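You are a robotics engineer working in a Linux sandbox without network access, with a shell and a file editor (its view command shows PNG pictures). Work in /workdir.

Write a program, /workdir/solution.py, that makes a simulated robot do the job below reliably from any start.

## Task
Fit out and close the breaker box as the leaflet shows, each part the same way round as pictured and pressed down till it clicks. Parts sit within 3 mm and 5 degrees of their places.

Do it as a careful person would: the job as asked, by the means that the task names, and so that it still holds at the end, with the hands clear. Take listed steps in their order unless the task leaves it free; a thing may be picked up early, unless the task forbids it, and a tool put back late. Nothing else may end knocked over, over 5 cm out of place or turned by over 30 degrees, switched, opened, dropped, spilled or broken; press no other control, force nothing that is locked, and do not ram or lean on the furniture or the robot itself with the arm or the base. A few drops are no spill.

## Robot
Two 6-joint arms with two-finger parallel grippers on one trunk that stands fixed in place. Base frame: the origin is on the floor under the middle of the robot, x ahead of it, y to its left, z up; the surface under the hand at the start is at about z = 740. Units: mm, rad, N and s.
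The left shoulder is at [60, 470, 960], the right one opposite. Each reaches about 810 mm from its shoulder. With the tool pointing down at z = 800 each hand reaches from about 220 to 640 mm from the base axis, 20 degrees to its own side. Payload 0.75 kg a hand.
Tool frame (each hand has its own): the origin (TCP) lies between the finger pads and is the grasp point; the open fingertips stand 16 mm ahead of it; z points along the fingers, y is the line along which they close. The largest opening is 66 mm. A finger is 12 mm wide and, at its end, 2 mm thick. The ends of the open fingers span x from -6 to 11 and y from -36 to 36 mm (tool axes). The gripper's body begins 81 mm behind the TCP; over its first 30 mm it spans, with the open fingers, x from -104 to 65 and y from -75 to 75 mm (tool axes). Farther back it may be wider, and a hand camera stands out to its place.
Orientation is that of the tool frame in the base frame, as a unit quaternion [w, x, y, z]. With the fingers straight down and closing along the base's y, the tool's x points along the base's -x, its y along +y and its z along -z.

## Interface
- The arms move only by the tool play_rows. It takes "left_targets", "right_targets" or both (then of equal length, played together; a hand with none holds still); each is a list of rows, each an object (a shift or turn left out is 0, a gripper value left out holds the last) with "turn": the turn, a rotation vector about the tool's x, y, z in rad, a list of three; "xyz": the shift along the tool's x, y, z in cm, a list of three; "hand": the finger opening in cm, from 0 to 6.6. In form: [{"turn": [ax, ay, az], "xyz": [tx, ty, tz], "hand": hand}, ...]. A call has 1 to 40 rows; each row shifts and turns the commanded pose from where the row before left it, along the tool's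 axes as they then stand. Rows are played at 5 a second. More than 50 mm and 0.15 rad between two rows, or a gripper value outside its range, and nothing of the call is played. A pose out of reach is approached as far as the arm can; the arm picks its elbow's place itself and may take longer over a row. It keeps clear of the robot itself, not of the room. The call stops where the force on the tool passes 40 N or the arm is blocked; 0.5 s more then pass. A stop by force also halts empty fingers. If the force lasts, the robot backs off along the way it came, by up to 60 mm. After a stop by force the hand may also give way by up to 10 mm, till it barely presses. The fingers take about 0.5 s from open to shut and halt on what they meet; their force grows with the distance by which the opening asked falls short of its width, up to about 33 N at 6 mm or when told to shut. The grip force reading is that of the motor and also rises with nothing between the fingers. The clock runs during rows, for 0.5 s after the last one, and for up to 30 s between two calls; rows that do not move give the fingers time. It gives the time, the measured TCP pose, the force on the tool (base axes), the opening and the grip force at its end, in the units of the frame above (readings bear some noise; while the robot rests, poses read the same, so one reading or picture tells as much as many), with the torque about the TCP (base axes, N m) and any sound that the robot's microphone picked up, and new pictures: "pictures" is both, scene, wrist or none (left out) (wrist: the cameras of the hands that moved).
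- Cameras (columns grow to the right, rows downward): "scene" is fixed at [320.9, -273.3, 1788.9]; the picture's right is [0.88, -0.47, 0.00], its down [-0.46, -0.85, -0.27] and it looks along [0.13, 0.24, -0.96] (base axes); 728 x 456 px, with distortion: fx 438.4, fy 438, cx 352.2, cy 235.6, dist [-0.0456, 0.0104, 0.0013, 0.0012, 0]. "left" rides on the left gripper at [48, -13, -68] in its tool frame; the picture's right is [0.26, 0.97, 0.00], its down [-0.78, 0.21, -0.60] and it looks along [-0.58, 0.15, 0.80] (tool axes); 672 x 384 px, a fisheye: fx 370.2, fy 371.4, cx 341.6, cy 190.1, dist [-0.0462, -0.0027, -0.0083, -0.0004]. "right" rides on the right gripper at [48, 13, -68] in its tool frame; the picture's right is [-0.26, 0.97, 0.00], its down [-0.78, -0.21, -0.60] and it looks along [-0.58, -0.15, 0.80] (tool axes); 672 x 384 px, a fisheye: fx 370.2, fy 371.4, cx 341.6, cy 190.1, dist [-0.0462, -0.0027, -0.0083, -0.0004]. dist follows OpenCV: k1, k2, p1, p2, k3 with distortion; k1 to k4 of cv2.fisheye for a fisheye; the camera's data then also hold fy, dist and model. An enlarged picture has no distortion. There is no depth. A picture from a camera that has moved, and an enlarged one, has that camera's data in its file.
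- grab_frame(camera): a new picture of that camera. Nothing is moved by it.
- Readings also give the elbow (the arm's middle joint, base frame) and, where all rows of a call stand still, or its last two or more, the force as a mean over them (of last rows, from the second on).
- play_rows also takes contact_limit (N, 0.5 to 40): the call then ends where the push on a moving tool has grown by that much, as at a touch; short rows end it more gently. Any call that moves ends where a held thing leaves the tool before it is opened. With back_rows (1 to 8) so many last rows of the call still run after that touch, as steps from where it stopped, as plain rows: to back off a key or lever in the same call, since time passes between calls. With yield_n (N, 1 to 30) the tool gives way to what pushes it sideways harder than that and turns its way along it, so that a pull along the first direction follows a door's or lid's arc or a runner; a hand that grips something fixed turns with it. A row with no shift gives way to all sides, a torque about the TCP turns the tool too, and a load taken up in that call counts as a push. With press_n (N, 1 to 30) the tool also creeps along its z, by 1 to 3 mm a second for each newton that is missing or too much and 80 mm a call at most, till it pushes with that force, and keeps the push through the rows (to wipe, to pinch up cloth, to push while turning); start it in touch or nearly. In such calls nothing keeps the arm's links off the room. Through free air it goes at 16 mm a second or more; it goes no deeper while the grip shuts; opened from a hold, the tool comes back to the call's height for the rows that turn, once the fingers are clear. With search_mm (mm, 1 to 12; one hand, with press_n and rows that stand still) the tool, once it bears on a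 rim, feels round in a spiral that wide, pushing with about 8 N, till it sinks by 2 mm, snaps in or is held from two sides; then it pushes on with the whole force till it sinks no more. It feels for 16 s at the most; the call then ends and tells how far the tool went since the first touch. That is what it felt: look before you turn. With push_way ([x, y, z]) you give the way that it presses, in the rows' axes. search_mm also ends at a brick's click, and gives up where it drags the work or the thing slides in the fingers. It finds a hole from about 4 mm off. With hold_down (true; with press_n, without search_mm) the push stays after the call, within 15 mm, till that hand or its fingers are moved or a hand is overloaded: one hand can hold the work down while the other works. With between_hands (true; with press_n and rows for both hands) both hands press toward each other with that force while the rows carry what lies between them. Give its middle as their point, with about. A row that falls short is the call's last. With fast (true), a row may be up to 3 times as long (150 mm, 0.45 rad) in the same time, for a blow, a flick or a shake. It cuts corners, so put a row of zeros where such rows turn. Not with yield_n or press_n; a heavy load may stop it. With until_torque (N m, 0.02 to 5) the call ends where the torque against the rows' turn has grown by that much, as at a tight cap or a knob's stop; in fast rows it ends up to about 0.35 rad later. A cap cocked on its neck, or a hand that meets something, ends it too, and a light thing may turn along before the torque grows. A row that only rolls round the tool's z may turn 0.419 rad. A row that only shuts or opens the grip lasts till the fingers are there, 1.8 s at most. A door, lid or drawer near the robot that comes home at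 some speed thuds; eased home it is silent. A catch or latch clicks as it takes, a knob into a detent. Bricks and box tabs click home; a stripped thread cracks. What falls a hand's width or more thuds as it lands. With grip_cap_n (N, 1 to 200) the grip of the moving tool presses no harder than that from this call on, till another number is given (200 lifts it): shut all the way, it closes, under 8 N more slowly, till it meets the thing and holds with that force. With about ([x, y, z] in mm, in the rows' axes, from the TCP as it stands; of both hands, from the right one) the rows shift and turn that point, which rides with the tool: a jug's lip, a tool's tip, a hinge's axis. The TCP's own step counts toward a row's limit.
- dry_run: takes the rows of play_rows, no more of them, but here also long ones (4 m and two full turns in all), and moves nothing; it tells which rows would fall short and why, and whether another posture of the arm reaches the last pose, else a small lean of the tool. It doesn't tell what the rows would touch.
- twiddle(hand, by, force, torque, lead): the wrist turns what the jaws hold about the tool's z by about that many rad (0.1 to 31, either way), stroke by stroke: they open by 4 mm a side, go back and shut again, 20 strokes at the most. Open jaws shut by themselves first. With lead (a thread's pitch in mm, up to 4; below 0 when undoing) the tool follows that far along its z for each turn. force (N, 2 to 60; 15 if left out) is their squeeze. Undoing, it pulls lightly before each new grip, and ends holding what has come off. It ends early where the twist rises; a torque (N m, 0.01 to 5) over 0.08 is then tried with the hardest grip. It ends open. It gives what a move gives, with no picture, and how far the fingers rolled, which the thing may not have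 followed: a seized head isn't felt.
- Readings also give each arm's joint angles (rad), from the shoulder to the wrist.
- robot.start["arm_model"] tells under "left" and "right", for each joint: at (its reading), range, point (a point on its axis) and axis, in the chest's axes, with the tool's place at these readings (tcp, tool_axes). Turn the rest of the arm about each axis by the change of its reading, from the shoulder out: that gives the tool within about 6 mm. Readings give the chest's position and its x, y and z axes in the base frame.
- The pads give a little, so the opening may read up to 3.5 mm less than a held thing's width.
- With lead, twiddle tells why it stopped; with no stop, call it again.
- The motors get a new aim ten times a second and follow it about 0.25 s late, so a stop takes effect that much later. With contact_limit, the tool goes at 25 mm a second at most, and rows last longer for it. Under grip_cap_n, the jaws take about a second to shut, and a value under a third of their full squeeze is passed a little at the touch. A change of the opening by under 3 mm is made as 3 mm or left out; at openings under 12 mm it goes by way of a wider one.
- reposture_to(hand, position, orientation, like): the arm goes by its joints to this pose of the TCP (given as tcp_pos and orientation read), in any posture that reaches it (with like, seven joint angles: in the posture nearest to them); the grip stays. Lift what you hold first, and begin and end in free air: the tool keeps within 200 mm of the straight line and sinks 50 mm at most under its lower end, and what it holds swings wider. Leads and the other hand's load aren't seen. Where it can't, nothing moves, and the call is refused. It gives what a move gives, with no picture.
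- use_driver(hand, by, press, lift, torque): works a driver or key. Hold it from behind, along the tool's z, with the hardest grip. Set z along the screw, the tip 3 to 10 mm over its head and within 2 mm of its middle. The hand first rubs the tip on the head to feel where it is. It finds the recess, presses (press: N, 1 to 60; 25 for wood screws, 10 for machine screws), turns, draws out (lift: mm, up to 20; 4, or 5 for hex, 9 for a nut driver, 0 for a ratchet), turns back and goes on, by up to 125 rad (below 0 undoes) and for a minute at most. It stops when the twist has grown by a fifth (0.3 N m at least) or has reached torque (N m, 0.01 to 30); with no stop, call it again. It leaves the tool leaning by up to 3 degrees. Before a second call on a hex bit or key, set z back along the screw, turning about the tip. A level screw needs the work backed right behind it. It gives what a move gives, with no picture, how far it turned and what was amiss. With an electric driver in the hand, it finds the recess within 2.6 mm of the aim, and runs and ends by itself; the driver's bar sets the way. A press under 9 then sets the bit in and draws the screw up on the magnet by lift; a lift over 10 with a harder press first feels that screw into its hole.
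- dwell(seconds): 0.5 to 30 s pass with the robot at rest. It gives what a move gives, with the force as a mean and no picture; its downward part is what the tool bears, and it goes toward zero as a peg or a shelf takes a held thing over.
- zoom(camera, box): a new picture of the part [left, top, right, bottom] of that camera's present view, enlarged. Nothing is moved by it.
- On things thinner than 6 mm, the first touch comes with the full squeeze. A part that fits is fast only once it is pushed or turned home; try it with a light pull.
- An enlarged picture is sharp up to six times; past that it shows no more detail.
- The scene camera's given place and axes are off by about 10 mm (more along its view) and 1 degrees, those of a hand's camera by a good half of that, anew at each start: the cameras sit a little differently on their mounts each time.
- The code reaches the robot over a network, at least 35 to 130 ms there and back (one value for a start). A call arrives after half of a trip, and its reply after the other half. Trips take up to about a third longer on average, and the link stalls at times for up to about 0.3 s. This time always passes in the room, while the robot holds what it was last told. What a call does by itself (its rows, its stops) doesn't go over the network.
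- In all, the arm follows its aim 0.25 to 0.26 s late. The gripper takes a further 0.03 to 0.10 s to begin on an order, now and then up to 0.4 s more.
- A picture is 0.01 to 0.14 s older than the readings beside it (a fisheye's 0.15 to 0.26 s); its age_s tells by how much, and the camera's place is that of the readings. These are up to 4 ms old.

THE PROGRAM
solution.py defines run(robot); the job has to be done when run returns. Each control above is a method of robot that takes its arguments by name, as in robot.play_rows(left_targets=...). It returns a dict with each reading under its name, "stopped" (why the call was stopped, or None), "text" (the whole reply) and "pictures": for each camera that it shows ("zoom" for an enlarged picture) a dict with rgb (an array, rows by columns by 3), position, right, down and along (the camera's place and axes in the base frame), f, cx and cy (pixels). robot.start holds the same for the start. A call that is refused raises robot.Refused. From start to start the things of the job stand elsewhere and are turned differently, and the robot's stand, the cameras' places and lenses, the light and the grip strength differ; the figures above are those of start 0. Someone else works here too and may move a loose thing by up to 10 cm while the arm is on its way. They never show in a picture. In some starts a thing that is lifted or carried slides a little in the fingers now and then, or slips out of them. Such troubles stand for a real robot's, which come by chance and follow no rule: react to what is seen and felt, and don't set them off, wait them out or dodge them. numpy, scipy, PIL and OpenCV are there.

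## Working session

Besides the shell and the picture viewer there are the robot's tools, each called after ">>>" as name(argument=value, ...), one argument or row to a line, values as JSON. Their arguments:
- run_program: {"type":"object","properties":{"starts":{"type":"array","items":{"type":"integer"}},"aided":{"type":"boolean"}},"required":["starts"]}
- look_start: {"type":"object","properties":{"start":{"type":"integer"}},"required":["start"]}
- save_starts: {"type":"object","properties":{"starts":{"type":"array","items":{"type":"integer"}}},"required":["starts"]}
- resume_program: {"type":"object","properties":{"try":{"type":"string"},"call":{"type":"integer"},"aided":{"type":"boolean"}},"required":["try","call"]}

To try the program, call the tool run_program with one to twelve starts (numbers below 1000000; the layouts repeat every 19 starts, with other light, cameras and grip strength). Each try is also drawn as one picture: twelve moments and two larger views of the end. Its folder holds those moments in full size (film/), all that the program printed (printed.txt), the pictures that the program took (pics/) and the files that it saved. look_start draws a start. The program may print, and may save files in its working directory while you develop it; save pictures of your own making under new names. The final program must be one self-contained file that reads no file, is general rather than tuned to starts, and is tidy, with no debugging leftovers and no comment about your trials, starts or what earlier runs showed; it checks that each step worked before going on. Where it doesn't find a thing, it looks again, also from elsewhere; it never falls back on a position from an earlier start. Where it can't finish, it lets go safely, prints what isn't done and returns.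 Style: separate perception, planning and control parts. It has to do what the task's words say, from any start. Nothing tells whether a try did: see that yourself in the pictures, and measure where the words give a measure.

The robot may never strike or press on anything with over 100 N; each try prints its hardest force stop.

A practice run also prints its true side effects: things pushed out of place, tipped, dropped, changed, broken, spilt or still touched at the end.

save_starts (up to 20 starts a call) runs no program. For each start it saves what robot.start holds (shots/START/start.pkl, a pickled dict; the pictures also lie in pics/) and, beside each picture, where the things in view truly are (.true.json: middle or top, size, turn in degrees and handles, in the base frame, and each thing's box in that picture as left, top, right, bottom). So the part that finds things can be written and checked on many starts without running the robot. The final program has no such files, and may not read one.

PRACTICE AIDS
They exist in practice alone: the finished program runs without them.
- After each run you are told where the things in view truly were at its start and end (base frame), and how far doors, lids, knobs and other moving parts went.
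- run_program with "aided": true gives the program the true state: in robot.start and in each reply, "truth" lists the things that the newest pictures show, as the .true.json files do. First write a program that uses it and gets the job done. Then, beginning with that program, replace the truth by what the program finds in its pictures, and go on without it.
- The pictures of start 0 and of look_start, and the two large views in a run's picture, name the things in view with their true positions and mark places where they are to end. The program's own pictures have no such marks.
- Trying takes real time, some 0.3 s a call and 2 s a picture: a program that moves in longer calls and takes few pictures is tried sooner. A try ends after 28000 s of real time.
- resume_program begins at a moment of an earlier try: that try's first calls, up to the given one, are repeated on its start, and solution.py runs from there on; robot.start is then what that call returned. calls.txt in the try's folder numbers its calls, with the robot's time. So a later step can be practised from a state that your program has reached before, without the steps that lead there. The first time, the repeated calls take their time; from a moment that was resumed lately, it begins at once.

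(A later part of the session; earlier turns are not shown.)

```bash
cd /workdir && cat src/h_arm.py src/f_scene.py
```

```text
# ======================================================================================
# Control: one arm
# ======================================================================================

class Setback(Exception):
    """A step did not go as planned."""


class Stopped(Setback):
    """A move was cut short."""


class Arm:
    """Moves an arm by its joints, allowing for their friction and give."""

    GIVE = np.array([4.0, 3.0, 4.0, 20.0, 15.0, 30.0]) / 1000  # rad per N m
    FRICTION = np.array([[-2.4, -4, -7.3, -1, -3.5, -2], [2.2, 2.8, 6.5, 3.5, 2.5, 2.5]]) / 1000
    SAG = np.array([[0, -66, -29, -150, -80, 0], [0, -16, -30, -150, -70, 0]]) / 1000  # rad per m of lever
    JITTER = np.array([0.6, 2, 3.5, 1.5, 1.5, 4]) / 1000

    def __init__(self, robot, name):
        start = robot.start
        self.robot, self.name = robot, name
        self.side = 1 if name == 'left' else -1
        self.chain = Chain(start['arm_model'][name])
        w, x, y, z = start[name + '_orientation']
        tool = pose(start[name + '_tcp_pos'], Rotation.from_quat([x, y, z, w]).as_matrix())
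        self.shoulder = pose(start['chest position'] + self.chain.shoulder)
        self.model = Calibration(self.chain, self.shoulder, inv(tool) @ camera_pose(start['pictures'][name]))
        self.hand = Frame(pose())
        self.camera = Camera(self.model.mount, self.hand)
        self.fingers = [Frame(pose(), self.hand, finger_solids(side)) for side in (-1, 1)]
        self.links = [Frame(pose(), self.hand, gripper_solids())] + [
            Frame(pose(), None, [box(50, 50, (-60, 340), OTHER, traced=False)]) for _ in range(2)]
        self.learnt_lag, self.trim = np.zeros((2, 2, 6))
        self.correction = (np.zeros(6), np.zeros(6))
        self.clicks, self.pops, self.load = 0, [], None
        self.read(start)
        self.aim = self.home = self.q

    def stand_aside(self):
        """Takes the arm out of the scene camera's way, to the place where it rests from then on."""
        if self.side * self.robot.start['pictures']['scene']['position'][1] < 700:
            tool = leaning_tool([200, 700 * self.side, 1000], 50 * self.side, 0, 0)
        else:
            tool = leaning_tool([100, 220 * self.side, 1000], -80 * self.side, 0, 0)
        self.aim = self.home = self.chain.solve(inv(self.shoulder) @ tool)[0]
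        self.sync()

    def anchor(self, robot_pose):
        self.model = Calibration(self.chain, robot_pose @ self.shoulder, self.model.mount)
        self.place_frames()

    @property
    def tool(self):
        return self.hand.local

    def local_error(self, q):
        """What the last picture showed beyond the calibration; it fades as the arm moves on."""
        where, step = self.correction
        return step * np.exp(-((q - where) ** 2).sum() / 0.2 ** 2)

    def place_frames(self):
        self.hand.local = nudged(self.model.forward(self.q), self.local_error(self.q))
        self.camera.local = self.model.mount
        for side, finger in zip((-1, 1), self.fingers):
            finger.local = pose(Y * side * self.opening / 2)
        _, points, axes = self.model.frames(self.q)
        for link, start, end in zip(self.links[1:], points[1:], points[2:]):
            along = unit(end - start)
            link.local = pose(start, np.c_[np.cross(axes[1], along), axes[1], along])

    def read(self, reply):
        self.q = np.array(reply[self.name + '_joint angles'])[Chain.USED]
        self.opening = reply[self.name + '_gripper_width']
        self.force = np.array(reply.get(self.name + '_mean force', reply[self.name + '_contact_force']))
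        self.place_frames()

    def heed(self, reply):
        """Takes in the reply to a move; the parts that click home are counted, less those that pop out again."""
        self.read(reply)
        sounds = str(reply.get('heard'))
        self.clicks += sounds.count('snap') + sounds.count('click') - sounds.count('pop')
        self.pops += [apply(self.tool, TIP)] * sounds.count('pop')
        if reply['stopped'] or 'now the measured' in reply['text']:
            self.aim = self.q
            raise Stopped(f"the {self.name} arm was stopped: {reply['stopped']}")

    def joints_for(self, tool):
        q = self.model.solve(tool)[0]
        return self.model.solve(nudged(tool, -self.local_error(q)))[0]

    def jacobian(self, q, point):
        """Motion of a point of the tool (mm) and turn of the tool, for each joint's turn."""
        tool, points, axes = self.model.frames(q)
        return np.c_[np.cross(axes, apply(tool, point) - points), axes].T

    def lags(self, q):
        """How far the aim leads each joint that turns back (first row) or forth (second row)."""
        tool, points, axes = self.chain.frames(q)
        levers = np.cross(points[3] + 60 * tool[:3, 2] - points, axes)[:, 2] / 1000
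        return self.FRICTION + self.SAG * levers + self.learnt_lag + self.trim

    def sync(self):
        """Tells the robot the aim outright, since a sum of many rows drifts."""
        tool = self.shoulder @ self.chain.frames(self.aim)[0]
        orientation = np.roll(Rotation.from_matrix(tool[:3, :3]).as_quat(), 1)
        self.heed(self.robot.reposture_to(hand=self.name, position=tool[:3, 3].tolist(), orientation=orientation.tolist(),
                                          like=np.insert(self.aim, 2, 0).tolist()))

    def send(self, aims, opening=None, still=0):
        """Plays a list of joint aims, one to a row where they lie near enough together."""
        rows, last = [], self.chain.frames(self.aim)[0]
        for aim in aims:
            tool = self.chain.frames(aim)[0]
            shift, turn = apart(last, tool)
            count = int(max(shift / 48, turn / 0.145)) + 1
            way = [between(last, tool, i / count) for i in range(count + 1)]
            rows += [{'xyz': list(step[:3] / 10), 'turn': list(step[3:])} for step in map(difference, way, way[1:])]
            self.aim, last = aim, tool
        rows += [{'xyz': [0, 0, 0]} for _ in range(still)]
        if opening is not None:
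            rows[0]['hand'] = float(np.clip(opening, 0, 66)) / 10
        for first in range(0, len(rows), 40):
            self.heed(self.robot.play_rows(**{self.name + '_targets': rows[first:first + 40]}))

    def follow(self, path, opening=None, still=0, push=None):
        """Leads the joints through the path and tells which way each went last.

        A joint that is to stand still is aimed well within its friction.  push adds a force: (vector, point of the tool).
        """
        aims, last, heading = [], self.q, np.zeros(6)
        low, high = self.lags(self.q)
        margin = np.minimum((high - low) / 2, 0.009)
        idle = np.clip(self.aim - self.q, low + margin, high - margin)
        for q in path:
            moves = abs(q - last) > 0.0008
            heading, last = np.where(moves, np.sign(q - last), heading), np.where(moves, q, last)
            aims.append(q + np.select([heading < 0, heading > 0], list(self.lags(q)), idle))
            if push is not None:
                aims[-1] += self.GIVE * (push[0] @ self.jacobian(q, push[1])[:3]) / 1000
        self.send(aims, opening, still)
        return np.array([heading < 0, heading > 0])

    def follow_freely(self, path, opening=None, still=0):
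        """Follows a path in free air, and learns from where the joints come to rest."""
        before, way = self.q, np.array([[-1], [1]])
        went = self.follow(path, opening, still)
        excess, moved = np.clip(self.aim - self.q - self.lags(self.q), -0.006, 0.006), abs(self.q - before) > 0.002
        self.learnt_lag += 0.08 * went * moved * (excess + self.trim)
        self.trim = np.clip(np.where(moved, 0.3 * (self.trim + went * excess),
                                     self.trim + 0.7 * went * way * np.maximum(way * excess, 0)), -0.009, 0.009)

    def swing(self, waypoints, opening=None, pace=35):
        """Travels through joint waypoints in free air, easing in and out; pace is in mm a row."""
        path = []
        for a, b in zip([self.q] + list(waypoints), waypoints):
            count = int(max(abs(b - a) * [700, 700, 450, 300, 300, 280]) / pace * 1.3) + 1
            path += [a + (b - a) * (1 - np.cos(np.pi * (i + 1) / count)) / 2 for i in range(count)]
        self.trim *= 0
        self.follow(path, opening, still=1)

    def line(self, goal, pace):
        shift, turn = apart(self.tool, goal)
        count = int(max(shift, 200 * turn) / pace) + 1
        return [self.joints_for(between(self.tool, goal, (i + 1) / count)) for i in range(count)]

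    def glide(self, goal, pace=10, opening=None):
        self.trim *= 0
        self.follow(self.line(goal, pace), opening)

    def step_to(self, goal, point, within=(0.8, 0.8, 1.5)):
        """Joint angles that bring a point of the tool near its goal; a joint turns only if that is worth its jitter."""
        scale = np.r_[within, [0.018 * min(within)] * 3]
        error = np.r_[-self.miss(goal, point), rotvec(goal @ inv(self.tool))] / scale
        used = np.array(list(itertools.product((0, 1), repeat=6)))[:, None]
        slopes = used * self.jacobian(self.q, point) / scale[:, None]
        across = slopes.transpose(0, 2, 1)
        steps = np.linalg.solve(across @ slopes + np.eye(6) / 0.04 ** 2, across @ error[:, None])
        costs = (((slopes @ steps)[..., 0] - error) ** 2).sum(1) + ((slopes * self.JITTER) ** 2).sum((1, 2))
        return self.q + steps[costs.argmin(), :, 0]

    def miss(self, goal, point):
        return apply(self.tool, point) - apply(goal, point)

    def settle(self, goal, point, within=(0.8, 0.8, 1.5), tries=12):
        """Corrects in free air till the point of the tool is where the goal has it."""
        for _ in range(tries):
            if (abs(self.miss(goal, point)) < within).all() and apart(self.tool, goal)[1] < 2 * DEG:
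                break
            self.follow_freely([self.step_to(goal, point, np.minimum(within, (1, 1, 2)))])

    def lower(self, goal, point, beyond):
        """Goes down to a pose and a little beyond, in short steps, till something holds the tool up."""
        start = self.miss(goal, point)[2]
        for height in np.linspace(start, -beyond, int(max(start + beyond, 0) / 3) + 2)[1:]:
            if self.miss(goal, point)[2] > height + 1:
                self.follow([self.step_to(shifted(goal, height * Z), point)])
            trace('  lower', height, self.miss(goal, point), self.force)
            if self.miss(goal, point)[2] > height + 4.5:
                break

    def work_in(self, goal, point):
        """Lowers the load into a seat, circling under a light push where it catches.  Returns whether it went in."""
        self.lower(goal, point, 2)
        for radius, force in ((0, 6), (1.5, 6), (2.5, 7), (3.5, 8), (1.5, 10), (3, 11)):
            height = self.miss(goal, point)[2]
            if height < (3.2 if radius else 2):
                break
            offsets = [radius * rot(Z * a)[0] for a in np.arange(9 if radius else 0) * np.pi / 4] + [0 * X]
            self.follow([self.joints_for(shifted(goal, o + (height - 1) * Z)) for o in offsets], push=(-force * Z, point))
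            trace('  wiggle', radius, self.miss(goal, point), self.force, self.opening)
            if 4 < self.miss(goal, point)[2] < height - 2:
                self.lower(goal, point, 2)
        return self.miss(goal, point)[2] < 4

    def press(self, goal, point, hardest, clicks):
        """Presses down harder and harder till the count of clicks has passed the given one."""
        for force in np.linspace(10, hardest, round((hardest - 10) / 4) + 1):
            if self.clicks > clicks:
                break
            q = self.step_to(shifted(goal, self.miss(goal, point)[2] * Z), point)
            q[1] = max(q[1], self.q[1]) + 0.002
            try:
                self.follow([q], push=(-force * Z, point), still=1)
            except Stopped:
                break
            trace('  press', force, self.miss(goal, point), self.force, self.opening)
        self.relax()

    def haul(self, goals):
        """Drags what the fingers hold through some poses, pushing as hard as that takes."""
        push = np.zeros(3)
        for goal in goals:
            for _ in range(6):
                try:
                    self.follow(self.line(goal, 4), push=(push, TIP))
                except Stopped:
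                    push = np.zeros(3)
                trace('  haul', push, self.miss(goal, TIP), self.force, self.opening)
                if np.linalg.norm(self.miss(goal, TIP)) < 2:
                    break
                push = np.clip(push - np.clip(0.6 * self.miss(goal, TIP), -4, 4), -15, 15)

    def relax(self):
        self.send([self.q + self.lags(self.q).mean(0)])

    def grip(self, opening):
        self.send([self.aim], opening, still=3)



# ======================================================================================
# Perception: the whole scene
# ======================================================================================

class Scene:
    """What lies where, as far as the cameras have shown it."""

    AREA = np.array([[-230, -540], [310, 500]])

    def __init__(self, robot):
        self.robot, self.lens = robot, robot.start['pictures']['scene']
        self.board = Frame(pose(), None, board_solids())
        self.base = Part(BASE, NEST)
        self.parts, self.arms, self.phantoms = [self.base], [], []
        self.camera = Camera(shifted(camera_pose(self.lens), [-520, 0, -748]), Frame(pose()))
        self.fixtures = Relief([self.board]).heights

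    @property
    def robot_pose(self):
        return self.camera.world @ inv(camera_pose(self.lens))

    def loose(self, shape=None):
        return [p for p in self.parts if p.parent is None and (p.shape is shape if shape else p is not self.base)]

    def bodies(self, without=None):
        things = [p for p in self.parts if without not in p.chain()]
        return [self.board] + things + [f for arm in self.arms for f in arm.fingers + arm.links]

    def relief(self, without=None):
        hands = {arm.hand for arm in self.arms} | {without}
        return Relief([p for p in self.parts if hands.isdisjoint(p.chain())], self.fixtures)

    def zoom(self, low, high):
        """A picture from the scene camera of a block of space; None if that lies outside its view."""
        lens, size = self.lens, np.array(self.lens['rgb'].shape[1::-1])
        points = apply(inv(self.camera.world), list(itertools.product(*zip(low, high))))
        matrix = np.array([[lens['f'], 0, lens['cx']], [0, lens.get('fy', lens['f']), lens['cy']], [0, 0, 1]])
        pixels = cv2.projectPoints(points, 0 * X, 0 * X, matrix, np.array(lens.get('dist', np.zeros(5))))[0][:, 0]
        first, last = np.clip([pixels.min(0), pixels.max(0)], 0, size)
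        if (last - first).min() < 8:
            return None
        extent = np.maximum(last - first, size / 6)
        first = np.clip((first + last - extent) / 2, 0, size - extent)
        return self.robot.zoom(camera='scene', box=[int(v) for v in (*first, *(first + extent))])['pictures']['zoom']

    def find_board(self):
        """Works out the scene camera's pose over the board."""
        origin, bodies = self.camera.parent, self.bodies()
        view = View(self.zoom((-260, -480, 0), (260, 480, 0)), self.camera)
        align(view, bodies, origin, spread((60, 60, 15), (1, 1, 2)))
        align(view, bodies, origin, spread(15, 1), 4)
        views = [View(self.zoom((-170, y - 150, 0), (170, y + 150, 0)), self.camera) for y in (-280, 0, 280)]
        refine(views, bodies, bodies, {origin: (origin.local, spread(15, 1.5))}, (12, 8, 8, 5, 3, 2, 2))
        return agreement(views, bodies, [self.board])[0]

    def mosaic(self):
        """The table from the scene camera as if that looked straight down, a millimetre to a pixel."""
        (x0, y0), (x1, y1) = self.AREA
        x, y, height = self.camera.world[:3, 3]
        camera = Camera(pose([x, y, height], np.array([Y, X, -Z]).T))
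        camera.tint = self.camera.tint
        rgb = np.zeros((x1 - x0, y1 - y0, 3), np.uint8)
        for rows, columns in itertools.product(np.array_split(np.arange(x0, x1), 2), np.array_split(np.arange(y0, y1), 4)):
            tile = self.zoom((rows[0], columns[0], 0), (rows[-1], columns[-1], 0))
            if tile is not None:
                points = apply(inv(self.camera.world), rows[:, None, None] * X + columns[:, None] * Y)
                pixels = tile['f'] * points[..., :2] / points[..., 2:] + (tile['cx'], tile['cy'])
                rgb[np.ix_(rows - x0, columns - y0)] = sample(tile['rgb'], pixels)
        return View({'rgb': rgb, 'f': height, 'cx': y - y0, 'cy': x - x0}, camera)

    def missing(self, shape):
        return sum(s is shape for s, _ in LEAFLET) + (shape is BASE) - sum(p.shape is shape for p in self.parts)

    def discover(self, view):
        """Looks in a view for the parts that are not accounted for."""
        for shape in 2 * LARGEST_FIRST:
            for material in dict.fromkeys((shape.mark, shape.material)):
                if self.missing(shape):
                    self.parts += self.look_for(shape, material, view, self.missing(shape))

    def look_for(self, shape, material, view, count):
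        heights, evidence, finds = self.relief().without_ridges(), Evidence(view, self.bodies(), 2), {}
        ambiguous = any(self.missing(other) for other in LARGEST_FIRST if other is not shape and other.radius == shape.radius)
        guesses = [guess_poses(shape, material, evidence, heights, pixel)
                   for pixel in evidence.leads(shape, material, count + 3)] + guess_stands(shape, evidence)
        for score, seeds in sorted(guesses, key=lambda guess: -guess[0]):
            trace('lead', shape.name, seeds[0][:3, 3].round(), score)
            if score < 0.4 or sum(fit > 0.12 + 0.2 * score for fit in finds.values()) >= count:
                break
            part = Part(shape, seeds[0])
            part.close_up = self.zoom(part.middle - shape.radius, part.middle + shape.radius * (X + Y))
            views = [View(part.close_up, self.camera)] if part.close_up else []
            views += [view] if view.camera.parent or not views else []
            fit, mark = locate(part, views, self.bodies(), heights, seeds)
            fit *= near_board(part.middle) * (mark > 0.3 or not ambiguous)
            fit *= 0.5 if apply(part.world, shape.corners)[:, 2].min() > 30 and abs(part.middle[1]) > 130 else 1
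            misled = 0 if view.camera.parent else sum(np.linalg.norm(part.middle - at) < 20 for at in self.phantoms)
            part.local = max(part.local @ shape.twins, key=lambda placed: placed[2, 2])
            part.fit = fit  # DEV
            rivals = [other for other in finds if np.linalg.norm(other.middle - part.middle) < 0.6 * shape.radius]
            if fit > 0.17 and misled < 2 and all(fit / 2 ** misled > finds[other] for other in rivals):
                finds = {other: finds[other] for other in finds if other not in rivals} | {part: fit / 2 ** misled}
        return sorted(finds, key=finds.get, reverse=True)[:count]

    def strays(self, view):
        """The lying parts that a view does not show where they were."""
        bodies = self.bodies()
        evidence, result = Evidence(view, bodies, 2), []
        for part in self.loose():
            cells = cv2.erode(np.uint8(evidence.owners == bodies.index(part)), disc(0.8)) > 0
            cells &= cv2.dilate(np.uint8(evidence.materials == OTHER), disc(6)) == 0
            wrong = (evidence.explained[cells] < 0.15).sum() / (cells.sum() + 6)
            trace('    stray?', part.shape.name, cells.sum(), wrong) if wrong > 0.2 else 0
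            if wrong > (0.25 if part.shape is COVER else 0.45):
                result.append(part)
        return result

    def overview(self):
        return View(self.zoom((-200, -440, 0), (220, 420, 0)), self.camera)

    def confirm(self, part):
        """Fits a lying part to a new close-up.  Returns whether it may be there: one that is hidden may."""
        part.close_up = self.zoom(part.middle - part.shape.radius, part.middle + part.shape.radius * (X + Y))
        if part.close_up:
            view = View(part.close_up, self.camera)
            if Evidence(view, self.bodies(part)).support(part)[0] > 0.45:
                return self.relocate(part, [view])
        part.close_up = None
        return True

    def dismiss(self, part):
        """Forgets a part that proved not to be there, and notes the place so as not to be misled again."""
        self.parts.remove(part)
        self.phantoms.append(part.middle)

    def relocate(self, part, views):
        before, others = part.local, self.bodies(part)
        fit = locate(part, views, others, self.relief(part).without_ridges(), np.array([before] * 5))[0]
        found = fit > 0.13 and agreement(views[:1], others + [part], [part], 4)[0] > 0.2
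        part.local = part.shape.nearest(part.local, before) if found else before
        return found

    def survey(self, doubtful=()):
        """Finds the parts that are missing or have moved; the doubtful ones get a close look."""
        view = self.mosaic()
        for part in [p for p in self.loose() if p in doubtful] + [p for p in self.strays(view) if p not in doubtful]:
            if not self.confirm(part):
                self.parts.remove(part)
        self.discover(view)
        self.map_surroundings(view)
        trace('survey', view, *self.loose())
        return view  # DEV

    def map_surroundings(self, view):
        """Marks as tall whatever stands beside the board, what lies out of view, and the robot's stand."""
        evidence, places = Evidence(view, self.bodies(), 2), Relief.places()
        foreign = (evidence.explained < 0.2) & (view.likeness(SHADE, evidence.grid) < 0.5)
        foreign &= np.maximum(view.likeness(YELLOW, evidence.grid), view.likeness(PINE, evidence.grid)) <= view.likeness(
            WHITE, evidence.grid) + 0.1
        x, y = np.moveaxis(view.on_plane(evidence.grid, 0)[..., :2], -1, 0)
        foreign &= (x > -190) & ((x > 175) | (abs(y) > 425))
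        _, labels, stats, _ = cv2.connectedComponentsWithStats(cv2.morphologyEx(np.uint8(foreign), cv2.MORPH_OPEN, disc(2)))
        foreign = np.uint8((labels > 0) & (stats[labels, cv2.CC_STAT_AREA] > 400))
        foreign = sample(cv2.morphologyEx(foreign, cv2.MORPH_CLOSE, disc(10)), (places - self.AREA[0])[..., ::-1] / 2) > 0
        x = places[..., 0]
        foreign |= (x > -200) & ((places < self.AREA[0]) | (places > self.AREA[1])).any(-1)
        heights = np.where(foreign, 80 + 1.8 * np.maximum(x - 200, 0), -8)
        stand = apply(self.robot_pose, [210, 0, 845])
        heights[x < stand[0]] = stand[2]
        self.fixtures = Relief([self.board], np.float32(heights)).heights


def glance(scene, arm, base_doubt=1):
    """A view from the hand's camera, by which the arm's model and the base's pose are corrected."""
    picture = scene.robot.zoom(camera=arm.name, box=[75, 0, 615, 200])['pictures']['zoom']
    view, model, base = View(picture, arm.camera, arm.links), arm.model, scene.base
    if len(model.mounts) < 3:
        information = refine([view], arm.fingers, arm.fingers, {arm.camera: (model.mount, 2 * model.covariance[12:, 12:])},
                             (5, 3, 2, 2) if model.mounts else (50, 30, 20, 12, 8, 5, 3, 2))
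        model.add_mount(arm.camera.local, information)
        arm.place_frames()
    bodies, doubt = scene.bodies(), model.doubt(arm.q)
    traced = [scene.board, base] + [p for p in scene.parts if p.parent is base and p.shape.material == WHITE]
    priors = {arm.hand: (arm.tool, 2 * doubt),
              base: (base.local, base_doubt ** 2 * base.leeway((0.8, 0.8, 0.15), (0.1, 0.15, 0.4)))}
    if np.trace(doubt[:3, :3]) + 150 ** 2 * np.trace(doubt[3:, 3:]) > 5 ** 2:
        align(view, bodies, arm.hand, doubt)
    information = refine([view], bodies, traced, priors, (12 * base_doubt, 12, 8, 5, 3, 2))
    fit, count = agreement([view], bodies, traced)
    trace('glance', arm.name, fit, count, (arm.tool - priors[arm.hand][0])[:3, 3], 'base', base.local[:3, 3], rotvec(base.local) / DEG)
    if fit > 0.2 and count > 40:
        shared = information[:6, 6:] @ np.linalg.solve(information[6:, 6:] + np.linalg.inv(priors[base][1]), information[6:, :6])
        model.add_sighting(arm.q, arm.tool, information[:6, :6] - shared)
        arm.correction = (arm.q, difference(model.forward(arm.q), arm.camera.world @ inv(model.mount)))
    else:
        base.local = priors[base][0]
    arm.place_frames()
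    return view


def refit_held(scene, part, view):
    """Finds how a part sits between the fingers, where it can slide and swing.  Returns how well it fits."""
    others, shape, results = scene.bodies(part), part.shape, []
    evidence, rng, seeds = Evidence(view, others, 5), np.random.default_rng(0), part.local[None]
    for size in (1, 0.5, 0.25, 0.12):
        steps = rng.normal(size=(600 // len(seeds), len(seeds), 3)) * (7, 25 * DEG, 7) * size
        swings = Rotation.from_rotvec((steps * Y).reshape(-1, 3)).as_matrix().reshape(*steps.shape, 3)
        poses = (pose(TIP + steps * (X + Z), swings) @ pose(-TIP) @ seeds).reshape(-1, 4, 4)
        seeds = poses[np.argsort(-evidence.score(shape, part.parent.world @ poses, 1.5))[:10]]
    for start, play in ((part.gripped, 0.6), (part.gripped, 3), (seeds[0], 1.5)):
        carry, part.local = adjoint(inv(start) @ pose(TIP)), start
        leeway = carry @ spread((play, 0.4, play), (1, 2 + play, 1)) @ carry.T
        refine([view], others + [part], [part], {part: (start, leeway)}, (12, 8, 5, 3, 2) if play < 2 else (24, 16, 8, 5, 3, 2))
        slide = np.linalg.norm(apply(start, shape.middle) - apply(part.gripped, shape.middle))
        results.append((agreement([view], others + [part], [part])[0] / (1 + slide / 25 + apart(start, part.gripped)[1]), part.local))
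    trace('  held', *[r[0] for r in results], *[apart(part.gripped, r[1])[0] for r in results])
    (fit, part.local), slipped = results[0], max(results[1:], key=lambda r: r[0])
    if slipped[0] > 1.25 * fit + 0.03:
        fit, part.local = slipped
        part.gripped = part.local
    return fit
```

```bash
cd /workdir && cat src/b_models.py; cat dev.py; cat lg.sh mkdev.sh mk.sh
```

```text
# ======================================================================================
# Models
# ======================================================================================

MAT, WOOD, PINE, WHITE, DARK, BLUE, GREEN, ORANGE, AMBER, RED, YELLOW, BRASS, GREY, SHADE, OTHER = range(15)


class Solid:
    """A convex piece of one material."""

    def __init__(self, vertices, material, traced=True):
        self.vertices = np.array(vertices, float)
        self.material = material
        hull = ConvexHull(self.vertices)
        self.planes, face = np.unique(hull.equations.round(5), axis=0, return_inverse=True)
        face = face.ravel()
        edges = [sorted(set(hull.simplices[i]) & set(hull.simplices[j])) + [face[i], face[j]]
                 for i, others in enumerate(hull.neighbors) for j in others
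                 if traced and face[i] < face[j]]
        self.edges = np.array([e for e in edges if np.linalg.norm(
            self.vertices[e[0]] - self.vertices[e[1]]) > 3], int).reshape(-1, 4)


def extents(x, y, z):
    """Lowest and highest corner of a block; a range is (from, to) or a half width."""
    return np.sort(np.array([(-r, r) if np.isscalar(r) else r for r in (x, y, z)], float), axis=1).T


def box(x, y, z, material, corner=0.0, traced=True):
    """A block, whose upright edges may be rounded."""
    low, high = extents(x, y, z)
    cuts = [corner * np.array([1 - np.cos(a), 1 - np.sin(a), 0]) for a in np.linspace(0, np.pi / 2, 4 if corner else 1)]
    return Solid([(low + high) / 2 + np.array(s) * ((high - low) / 2 - cut)
                  for s in itertools.product((-1, 1), repeat=3) for cut in cuts], material, traced)


def frame_of(x, y, inner, outer, z, material):
    """Four walls round (x, y), given the half sizes of the hole and of the outside."""
    return [wall for s in (-1, 1) for wall in (
        box((x + s * inner[0], x + s * outer[0]), (y - outer[1], y + outer[1]), z, material),
        box((x - inner[0], x + inner[0]), (y + s * inner[1], y + s * outer[1]), z, material))]


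STANDS = [(-65, 180 + 50 * i, 10) for i in range(5)] + [(75, 215, 19), (75, 345, 19)]  # x, y, half gap
BUSBAR_RAILS = np.array([-111, 0, 0])


def board_solids():
    solids = [box(159, 409, (-1, 0), MAT, corner=6), box(160, 410, (-8, -1), PINE, corner=6),
              box((-198, 195), (-560, 440), (-30, -8), WOOD, traced=False)]
    solids += frame_of(55, 0, (79, 121), (91, 133), (0, 4), PINE)
    for s in (-1, 1):
        solids += [box((x - 30, x + 30), (y + s * gap, y + s * (gap + 4)), (0, 8), PINE)
                   for x, y, gap in STANDS]
        solids.append(box(BUSBAR_RAILS[0] + s * np.array([1.5, 5.5]), 50, (0, 8), PINE))
    return solids


def base_solids():
    solids = [box(78, 120, (0, 3), WHITE, corner=5), box((75, 78), 116, (3, 24), WHITE),
              box((-78, -75), 116, (3, 6), WHITE), box((-78, -75), 46.5, (6, 24), WHITE),
              box(20.8, (99.5, 107.1), (3, 37.8), YELLOW),
              box(13.5, (-108, 99.3), (3, 4), WHITE)]
    for s in (-1, 1):
        solids += [box(74, (s * 117, s * 120), (3, 24), WHITE),
                   box((-78, -75), (s * 73.5, s * 116), (6, 24), WHITE),
                   box((s * 12.5, s * 17.5), (-108, 99.3), (10, 11), WHITE),
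                   box((s * 12.5, s * 13.5), (-108, 99.3), (4, 10), WHITE)]
        solids += [Solid([(t * 70 + a * w, s * 112 + b * w, z) for a in (-1, 1) for b in (-1, 1)
                          for w, z in ((4.5, 3), (4.5, 28), (1.5, 34))], WHITE) for t in (-1, 1)]
        solids += frame_of(58, s * 48, (6.5, 26.5), (9.5, 29.5), (3, 11), BLUE if s > 0 else GREEN)
    return solids


def module_solids(width, colour):
    w = width / 2 - 0.1
    return [box(41, w, (6, 38), WHITE), box(22.5, w, (38, 64), WHITE),
            box((-41, -18), w, (0, 6), WHITE), box((18, 41), w, (0, 6), WHITE),
            box((-18.5, -1), w - 2, (64, 64.1), DARK), box((-16.3, -7.7), w - 2.8, (64, 70.5), colour)]


def bar_solids(colour):
    return [box(5.85, 25.85, (0, 21.8), colour), box(4, 24, (21.8, 30), BRASS)]


def entry_solids():
    boss = [(x, 6.6 * np.cos(a), 9 + 6.6 * np.sin(a)) for x in (-6.9, 6.9) for a in np.arange(12) * 30 * DEG]
    return ([box((s * 2.2, s * 6.8), 16.8, (0.2, 17.8), DARK) for s in (-1, 1)]
            + [box(2.2, 13, (0.2, 17.8), DARK), Solid(boss, GREY)])


def busbar_solids():
    return ([box((-3.9, 6.4), 52.9, (8, 14.9), ORANGE), box((-6.35, 2.35), 8.85, (14.9, 28.8), ORANGE)]
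            + [box((0, 2), (y - 3, y + 3), (0, 8), ORANGE) for y in range(-45, 46, 18)])


def cover_solids():
    solids = frame_of(0, 0, (23, 99.1), (72, 114), (42, 45), WHITE)
    for s in (-1, 1):
        solids += [box((s * 72, s * 78), 115, (42, 45), WHITE), box(73, (s * 114, s * 120), (42, 45), WHITE),
                   box((s * 75, s * 78), 115, (0, 42), WHITE), box(73, (s * 117, s * 120), (0, 42), WHITE),
                   box((s * 59.7, s * 67.3), 34.7, (45, 60), WHITE)]
        solids += [box((t * 68, t * 78), (s * 110, s * 120), (0, 45), WHITE, corner=4.9) for t in (-1, 1)]
    return solids + [box((-39.5, -26.5), 99.6, (45, 45.1), YELLOW)]


def plate_solids():
    return [box(24.8, 8.4, (3, 11.8), WHITE), box(22.4, 8.2, (0, 3), WHITE)]


def finger_solids(side):
    """A finger, lofted through sections (z, x from and to, y from and to); it shuts at y = 0."""
    sections = ((16.5, -2.3, 7.7, 0.3, 2), (-15, -13.4, 13.9, 3.3, 16.3),
                (-48, -25, 21, 6.5, 31), (-81, -25, 21, 6.5, 31))
    rings = [[(x, side * y, s[0]) for x in s[1:3] for y in s[3:]] for s in sections]
    return [Solid(np.vstack(rings[:2]), DARK), Solid(np.vstack(rings[1:]), DARK, traced=False)]


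def prism(outline, y, material=OTHER):
    """An outline in x and z, drawn out between two values of y."""
    return Solid([(x, end, z) for x, z in outline for end in y], material, traced=False)


def gripper_solids():
    """Rail, the two cameras, housing and wrist."""
    return [box(22, 75, (-104, -77), OTHER, traced=False),
            prism([(-100, -98), (-111, -120), (-70, -139), (-20, -133), (-20, -112), (-63, -114)], (-22, 22)),
            prism([(20, -84), (54, -67), (65, -80), (52, -93), (20, -93)], (-25, 25)),
            box((-39, 22), 25, (-133, -88), OTHER, traced=False), box(36, 36, (-235, -133), OTHER, traced=False)]


def scatter_points(solid, density):
    """Points spread evenly over a solid, their normals, and the area that each stands for."""
    hull = ConvexHull(solid.vertices)
    a, b, c = solid.vertices[hull.simplices].transpose(1, 0, 2)
    areas = np.linalg.norm(np.cross(b - a, c - a), axis=1) / 2
    count = int(areas.sum() * density) + 1
    at = (np.arange(count) + 0.5) * areas.sum() / count
    face = np.searchsorted(np.cumsum(areas), at)
    u = np.sqrt((np.cumsum(areas)[face] - at) / areas[face])[:, None]
    v = (np.arange(count) * 0.618034 + 0.5)[:, None] % 1
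    return (a[face] + u * ((1 - v) * (b - a)[face] + v * (c - a)[face]), hull.equations[face, :3],
            np.full(count, areas.sum() / count))


def pierced(solid, origins, directions):
    """For each origin and direction: whether that ray meets the solid."""
    slope = directions @ solid.planes[:, :3].T + 1e-9
    t = -(origins @ solid.planes[:, :3].T + solid.planes[:, 3])[:, None] / slope
    return np.where(slope < 0, t, 0).max(-1) < np.where(slope < 0, 1e9, t).min(-1)


def sphere(count):
    z, angle = np.linspace(-1, 1, 2 * count + 1)[1::2], np.arange(count) * 2.399963
    return np.c_[np.sqrt(1 - z * z) * np.cos(angle), np.sqrt(1 - z * z) * np.sin(angle), z]


SIGHT_LINES = sphere(150)
RESTS = np.array([rot(v * 90 * DEG) for v in (0 * X, X, -X, Y, -Y, 2 * X)]).round()
UPRIGHT, ON_SIDE, ON_FACE, UPSIDE_DOWN = [0], [1, 2], [3, 4], [5]
YAWS = np.array([rot(Z * a * DEG) for a in range(0, 360, 30)])


def distinct_turns(rests, twins):
    kept = []
    for turn in (YAWS @ RESTS[list(rests), None]).reshape(-1, 3, 3):
        if not any(abs(k @ twins[:, :3, :3] - turn).max((1, 2)).min() < 0.01 for k in kept):
            kept.append(turn)
    return np.array(kept)


class Shape:
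    """A kind of part.

    mark is the material by which it is told.  A grip is the axis along which the fingers shut and
    the block that they pinch.  parks are the rests in which it may be put down, twins the half
    turns that leave its look as it is, and swaps those of them in which it also fits.
    """

    def __init__(self, name, solids, mark, grips, parks, twins=(), rests=range(6)):
        self.name, self.solids, self.grips = name, solids, grips
        self.material, self.mark = solids[0].material, mark
        vertices = np.vstack([s.vertices for s in solids])
        self.corners = vertices[ConvexHull(vertices).vertices]
        self.low, self.high = vertices.min(0), vertices.max(0)
        self.middle, self.radius = (self.low + self.high) / 2, np.linalg.norm(self.high - self.low) / 2
        self.twins = np.array([pose(self.middle, rot(axis * np.pi)) @ pose(-self.middle) for axis in (0 * Z, *twins)])
        self.swaps = self.twins[self.twins[:, 2, 2] > 0]
        self.turns, self.parks = distinct_turns(rests, self.twins), distinct_turns(parks, self.swaps)
        self.ups = RESTS[UPRIGHT + parks, 2] @ self.twins[:, :3, :3]
        self.sample_faces()
        self.sample_edges()
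        self.skin = np.vstack([self.corners, self.edge_points])

    def oddness(self, poses):
        """How far each pose is from the rests in which such a part mostly lies."""
        overturned = -(poses[:, 2, :3] @ self.twins[:, :3, 2].T).max(1)
        return 1 - (poses[:, 2, :3] @ self.ups.reshape(-1, 3).T).max(1).clip(0, 1) + 0.5 * overturned.clip(0, 1)

    def upright(self, placed):
        """The pose with its z turned up, and its middle and the bearing of its x left as they are."""
        return pose(apply(placed, self.middle), rot(Z * np.arctan2(placed[1, 0], placed[0, 0]))) @ pose(-self.middle)

    def hidden(self, points, directions):
        return np.any([pierced(s, points, directions) for s in self.solids], axis=0).T

    def sample_faces(self):
        """Points on the surface, and for each line of sight the share that each has in what shows."""
        areas = np.array([ConvexHull(s.vertices).area for s in self.solids])
        materials = np.array([s.material for s in self.solids])
        self.areas = np.bincount(materials, areas)
        stress = np.where(materials == self.material, 1, max(1, 0.16 * areas.sum() / self.areas[self.mark]))
        density = (200 + 4 * self.radius) / (areas @ stress)
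        patches = [scatter_points(s, k * density) for s, k in zip(self.solids, stress)]
        source = np.repeat(np.arange(len(areas)), [len(p[0]) for p in patches])
        points, normals, weights = map(np.concatenate, zip(*patches))
        seen = ~self.hidden(points + 0.05 * normals, SIGHT_LINES) | (abs(SIGHT_LINES @ normals.T) < 0.05)
        outside = seen.mean(0) > 0.1
        self.points, self.normals, self.materials = points[outside], normals[outside], materials[source[outside]]
        self.exposure = np.float32(seen * weights * stress[source])[:, outside]
        self.exposure /= (self.exposure * np.maximum(SIGHT_LINES @ self.normals.T, 0)).sum(1).mean()

    def sample_edges(self):
        """Points on the edges, and for each line of sight the share that each has in the outline."""
        rows, spacing = [], 2 + self.radius / 8
        for solid in (s for s in self.solids if s.material != GREY):
            low, high = solid.vertices.min(0), solid.vertices.max(0)
            for axis, a, b in itertools.product(range(3), (-1, 1), (-1, 1)):
                out, along, count = np.roll([0, a, b], axis), np.eye(3)[axis], round((high - low)[axis] / spacing)
                rows += [((low + high + (out + t * along) * (high - low)) / 2, along, out)
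                         for t in np.linspace(-1, 1, 2 * count + 1)[1::2]]
        points, along, out = np.array(rows).transpose(1, 0, 2)
        front, back = (~self.hidden(points + 0.05 * out, way * SIGHT_LINES) for way in (1, -1))
        sharp = (front & back).mean(0) > 0.08
        self.edge_points, self.edge_axes = points[sharp], along[sharp].argmax(1)
        self.edge_exposure = np.float32(front * (0.3 + 0.7 * back))[:, sharp]
        self.edge_exposure /= self.edge_exposure.sum(1, keepdims=True)

    def nearest(self, placed, like):
        """Of the poses in which the part looks as placed, the one most like the given."""
        return min(placed @ self.twins, key=lambda p: apart(p, like)[1])


def grip(axis, x, y, z):
    return axis, extents(x, y, z)


def module(name, width, colour):
    w = width / 2 - 0.1
    grips = [grip(axis, 22.5, w, (38, 64)) for axis in (0, 1)] + [grip(1, 30, w, (6, 38))]
    return Shape(name, module_solids(width, colour), colour,
                 grips + [grip(2, x, w, (0, 38)) for x in ((-41, -25), (25, 41))], UPRIGHT + ON_SIDE)


def bar(name, colour):
    grips = [grip(0, 6, 14, (4, 22)), grip(0, 6, 14, (12, 22)), grip(1, 6, 26, (4, 22)), grip(2, 4, 14, (0, 30))]
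    return Shape(name, bar_solids(colour), colour, grips, UPRIGHT + ON_FACE, [Z])


BASE = Shape('base', base_solids(), YELLOW, [grip(0, (-78, -75), 40, (8, 24))], UPRIGHT, rests=UPRIGHT)
COVER = Shape('cover', cover_solids(), YELLOW,
              [grip(0, x, 20, (45, 60)) for x in ((-67.5, -59.5), (59.5, 67.5))], UPRIGHT, rests=UPRIGHT)
MAIN_SWITCH, SAFETY_SWITCH = module('main switch', 36, RED), module('safety switch', 36, BLUE)
ORANGE_BREAKER, GREEN_BREAKER, BLACK_BREAKER = (
    module(name + ' breaker', 18, colour) for name, colour in (('orange', AMBER), ('green', GREEN), ('black', DARK)))
NEUTRAL_BAR, EARTH_BAR = bar('neutral bar', BLUE), bar('earth bar', GREEN)
BUSBAR = Shape('busbar', busbar_solids(), ORANGE,
               [grip(axis, (-6.5, 2.5), 9, (15, 29)) for axis in (0, 1)] + [grip(0, (-4.5, 6.5), 14, (8, 15))], ON_FACE)
PLATE = Shape('blanking plate', plate_solids(), WHITE,
              [grip(0, 25, 8.8, (4, 12)), grip(1, 14, 8.8, (4, 12)), grip(2, 14, 8, (0, 12))],
              UPRIGHT + ON_SIDE + UPSIDE_DOWN, [Z])
ENTRY = Shape('cable entry', entry_solids(), DARK,
              [grip(0, 7, 10, (0, 18)), grip(1, 7, 17, (0, 18)), grip(2, 7, 10, (0, 18))], UPRIGHT + ON_FACE + UPSIDE_DOWN, [X, Y, Z])

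# The leaflet: each part, in the order of fitting, with its place in the base.
LEAFLET = ([(ENTRY, (-76.5, y, 6)) for y in (60, -60)]
           + [(NEUTRAL_BAR, (58, 48, 3)), (EARTH_BAR, (58, -48, 3)), (MAIN_SWITCH, (0, 81, 5)), (SAFETY_SWITCH, (0, 45, 5))]
           + [(shape, (0, 18 - 18 * i, 5))
              for i, shape in enumerate([ORANGE_BREAKER] + 2 * [BLACK_BREAKER] + 2 * [GREEN_BREAKER])]
           + [(BUSBAR, (-35, -9, 35)), (COVER, (0, 0, 24)), (PLATE, (0, -72, 66)), (PLATE, (0, -90, 66))])
LARGEST_FIRST = [BASE, COVER, MAIN_SWITCH, SAFETY_SWITCH, ORANGE_BREAKER, GREEN_BREAKER, BLACK_BREAKER,
                 BUSBAR, NEUTRAL_BAR, EARTH_BAR, ENTRY, PLATE]
NEST = pose([55, 0, 0])

# Where a part is lined up before it enters its seat, and where a fingertip may press on it.
LEAD_INS = {ENTRY: (0, 0, 22), NEUTRAL_BAR: (0, 0, 12), EARTH_BAR: (0, 0, 12), BUSBAR: (0, 0, 12),
            COVER: (0, 0, 15), PLATE: (0, -1, 8)}
PRESS_SPOTS = {ENTRY: [(0, 0, 18)], NEUTRAL_BAR: [(0, 0, 30)], EARTH_BAR: [(0, 0, 30)], BUSBAR: [(-2, 0, 29)],
               COVER: [(-36, 0, 45), (36, 0, 45), (-36, 70, 45), (-36, -70, 45)], PLATE: [(0, 0, 12), (8, 0, 12)]}
MODULE_LEAD_IN, MODULE_SPOTS = (0, -5, 10), [(10, 0, 64)]
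# development harness: logs calls, keeps pictures
import pickle, time, os, sys, copyreg, traceback, resource
np.set_printoptions(precision=1,suppress=True,linewidth=200,legacy='1.25')
LOG=open('log.txt','w'); DEV={}; TIMES={}; T0=time.time()
def log(*a): print(*a,file=LOG,flush=True)
class Spy:
    KNOWN=('tcp_pos','orientation','contact_force','mean force','moment','gripper_width','grasp_force','joint angles','elbow','chest','joints allow','stops so far')
    def __init__(s,robot): s.r=robot; s.start=robot.start; s.Refused=robot.Refused; s.n=0; s.truth=robot.start.get('truth'); s.last=robot.start; s.b=s.truth and [np.array(t['centre'])-((0,0,0) if 'board' in t['name'] else (55,0,19)) for t in s.truth if 'breaker box' in t['name']][0]
    def __getstate__(s): return dict(n=s.n,truth=s.truth,b=s.b)
    def __setstate__(s,d): s.__dict__.update(d)
    def __getattr__(s,k):
        if k.startswith('_') or k=='r': raise AttributeError(k)
        def f(**kw):
            t=time.time(); r=getattr(s.r,k)(**kw); s.n+=1; TIMES[k]=TIMES.get(k,0)+np.array([1,time.time()-t])
            if r.get('truth'): s.truth=r['truth']
            if k not in('zoom','grab_frame'):
                s.last=r; odd=[l for l in r['text'].split('\n')[1:] if not any(w in l.split(':')[0] for w in s.KNOWN)]
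                if odd or r['stopped']: log('   !!',s.n,odd,r['stopped'])
            if os.path.exists('STOP') or os.path.exists('/workdir/STOP'): raise SystemError('stopped by hand')
            return r
        return f
def overlay(view,bodies,traced=None,spacing=5,flip=True):
    im=view.rgb.copy(); o=view.outline(bodies,traced or bodies,spacing)
    if len(o):
        for p in view.pixels(o.in_camera()): cv2.circle(im,(int(round(p[0]*16)),int(round(p[1]*16))),10,(255,0,255),-1,cv2.LINE_AA,4)
    return im[::-1,::-1] if flip else im
def shape_named(n): return [s for s in LARGEST_FIRST if s.name==n][0]
def picklable():
    import types; m=types.ModuleType(__name__); m.__dict__.update(globals()); sys.modules[__name__]=m; copyreg.pickle(Shape,lambda s:(shape_named,(s.name,)))
def fmt(a):
    R=DEV['robot']
    if isinstance(a,(float,np.floating)): return f'{a:.2f}'
    if isinstance(a,Part):
        s=f'<{a.shape.name[:7]} {a.middle.round(0)} t{np.arccos(np.clip(a.world[2,2],-1,1))/DEG:.0f}'; T=[t for t in R.truth or [] if a.shape.name.split()[0] in t['name']]
        if T:
            t=min(T,key=lambda t:np.linalg.norm(t['centre']-R.b-a.middle)); s+=f"/{t['tilt']:.0f} err {a.middle-t['centre']+R.b}"
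            if t['tilt']<20: s+=' dy%.0f'%((np.arctan2(a.world[1,0],a.world[0,0])/DEG-t['yaw'])%180-90)
        return s+'>'
    if isinstance(a,View):
        sc=DEV['job'].scene; cv2.imwrite(f'v{R.n:04d}.jpg',overlay(a,sc.bodies())[...,::-1])
        pickle.dump(dict(cam=a.camera.world,tint=a.camera.tint,parts=[(p.shape.name,p.world,p.parent is not None) for p in sc.parts],arms=[(m.tool,m.opening,m.camera is a.camera) for m in sc.arms]),open(f's{R.n:04d}.pkl','wb')); return f'v{R.n}'
    if isinstance(a,Job):
        pickle.dump(a,open(f'job{R.n}.pkl','wb')); return f"t={R.last['t']:.0f} real={time.time()-T0:.0f} cpu={time.process_time():.0f} mem={resource.getrusage(0).ru_maxrss//1024}"
    if isinstance(a,tuple): return ' '.join(map(fmt,a))
    return str(a)
def trace(*a):
    if not str(a[0]).startswith('lead'): log(DEV['robot'].n,*map(fmt,a))
RESUME=None
JL=open('joints.txt','w'); real_send=Arm.send
def send(s,aims,opening=None,still=0):
    q0,a0=s.q,s.aim
    try: real_send(s,aims,opening,still)
    finally: print(s.robot.n,s.side,sys._getframe(2).f_code.co_name,len(aims),still,int(s.load is not None),*['%.4f'%v for v in np.r_[q0,a0,s.aim,s.q,s.force]],file=JL,flush=True)
Arm.send=send
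real_run=run; real_init=Job.__init__
def init(s,robot): DEV['job']=s; real_init(s,robot)
Job.__init__=init
def run(robot):
    picklable()
    try:
        if RESUME:
            job=DEV['job']=pickle.load(open('/workdir/runs/'+RESUME,'rb')); R=DEV['robot']=job.robot; R.r=robot; R.last=R.start=robot.start; R.Refused=robot.Refused
            job.work(); job.tidy_up()
        else:
            R=DEV['robot']=Spy(robot); real_run(R)
    except Exception: log(traceback.format_exc()); print('CRASH')
    log('END',TIMES)
if os.getcwd().endswith('start82'):
    _lf=Scene.look_for
    Scene.look_for=lambda s,shape,m,view,n: [] if shape in (EARTH_BAR,PLATE,SAFETY_SWITCH) and not view.camera.parent else _lf(s,shape,m,view,n)
#!/bin/sh
# lg.sh run from to [grep -v pattern]
awk -v a=$2 -v b=$3 '{n=($1=="!!")?$2:$1} n+0>=a && n+0<=b' runs/$1/log.txt | grep -vE "${4:-XXXX}|stops so far" | sed -E 's/ +/ /g; s/\[ /[/g; s/ \]/]/g; s/\.([] ])/\1/g' | cut -c1-150
#!/bin/sh
./mk.sh; (echo "import os; os.environ['OPENBLAS_NUM_THREADS']='1'"; cat lib.py dev.py; echo "cv2.setNumThreads(1)"; [ -n "$1" ] && echo "RESUME='$1'") > solution.py; python3 -m pyflakes solution.py 2>/dev/null | head; python3 -c "import ast;ast.parse(open('solution.py').read())"
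#!/bin/sh
cat src/[a-y]_*.py > lib.py
```

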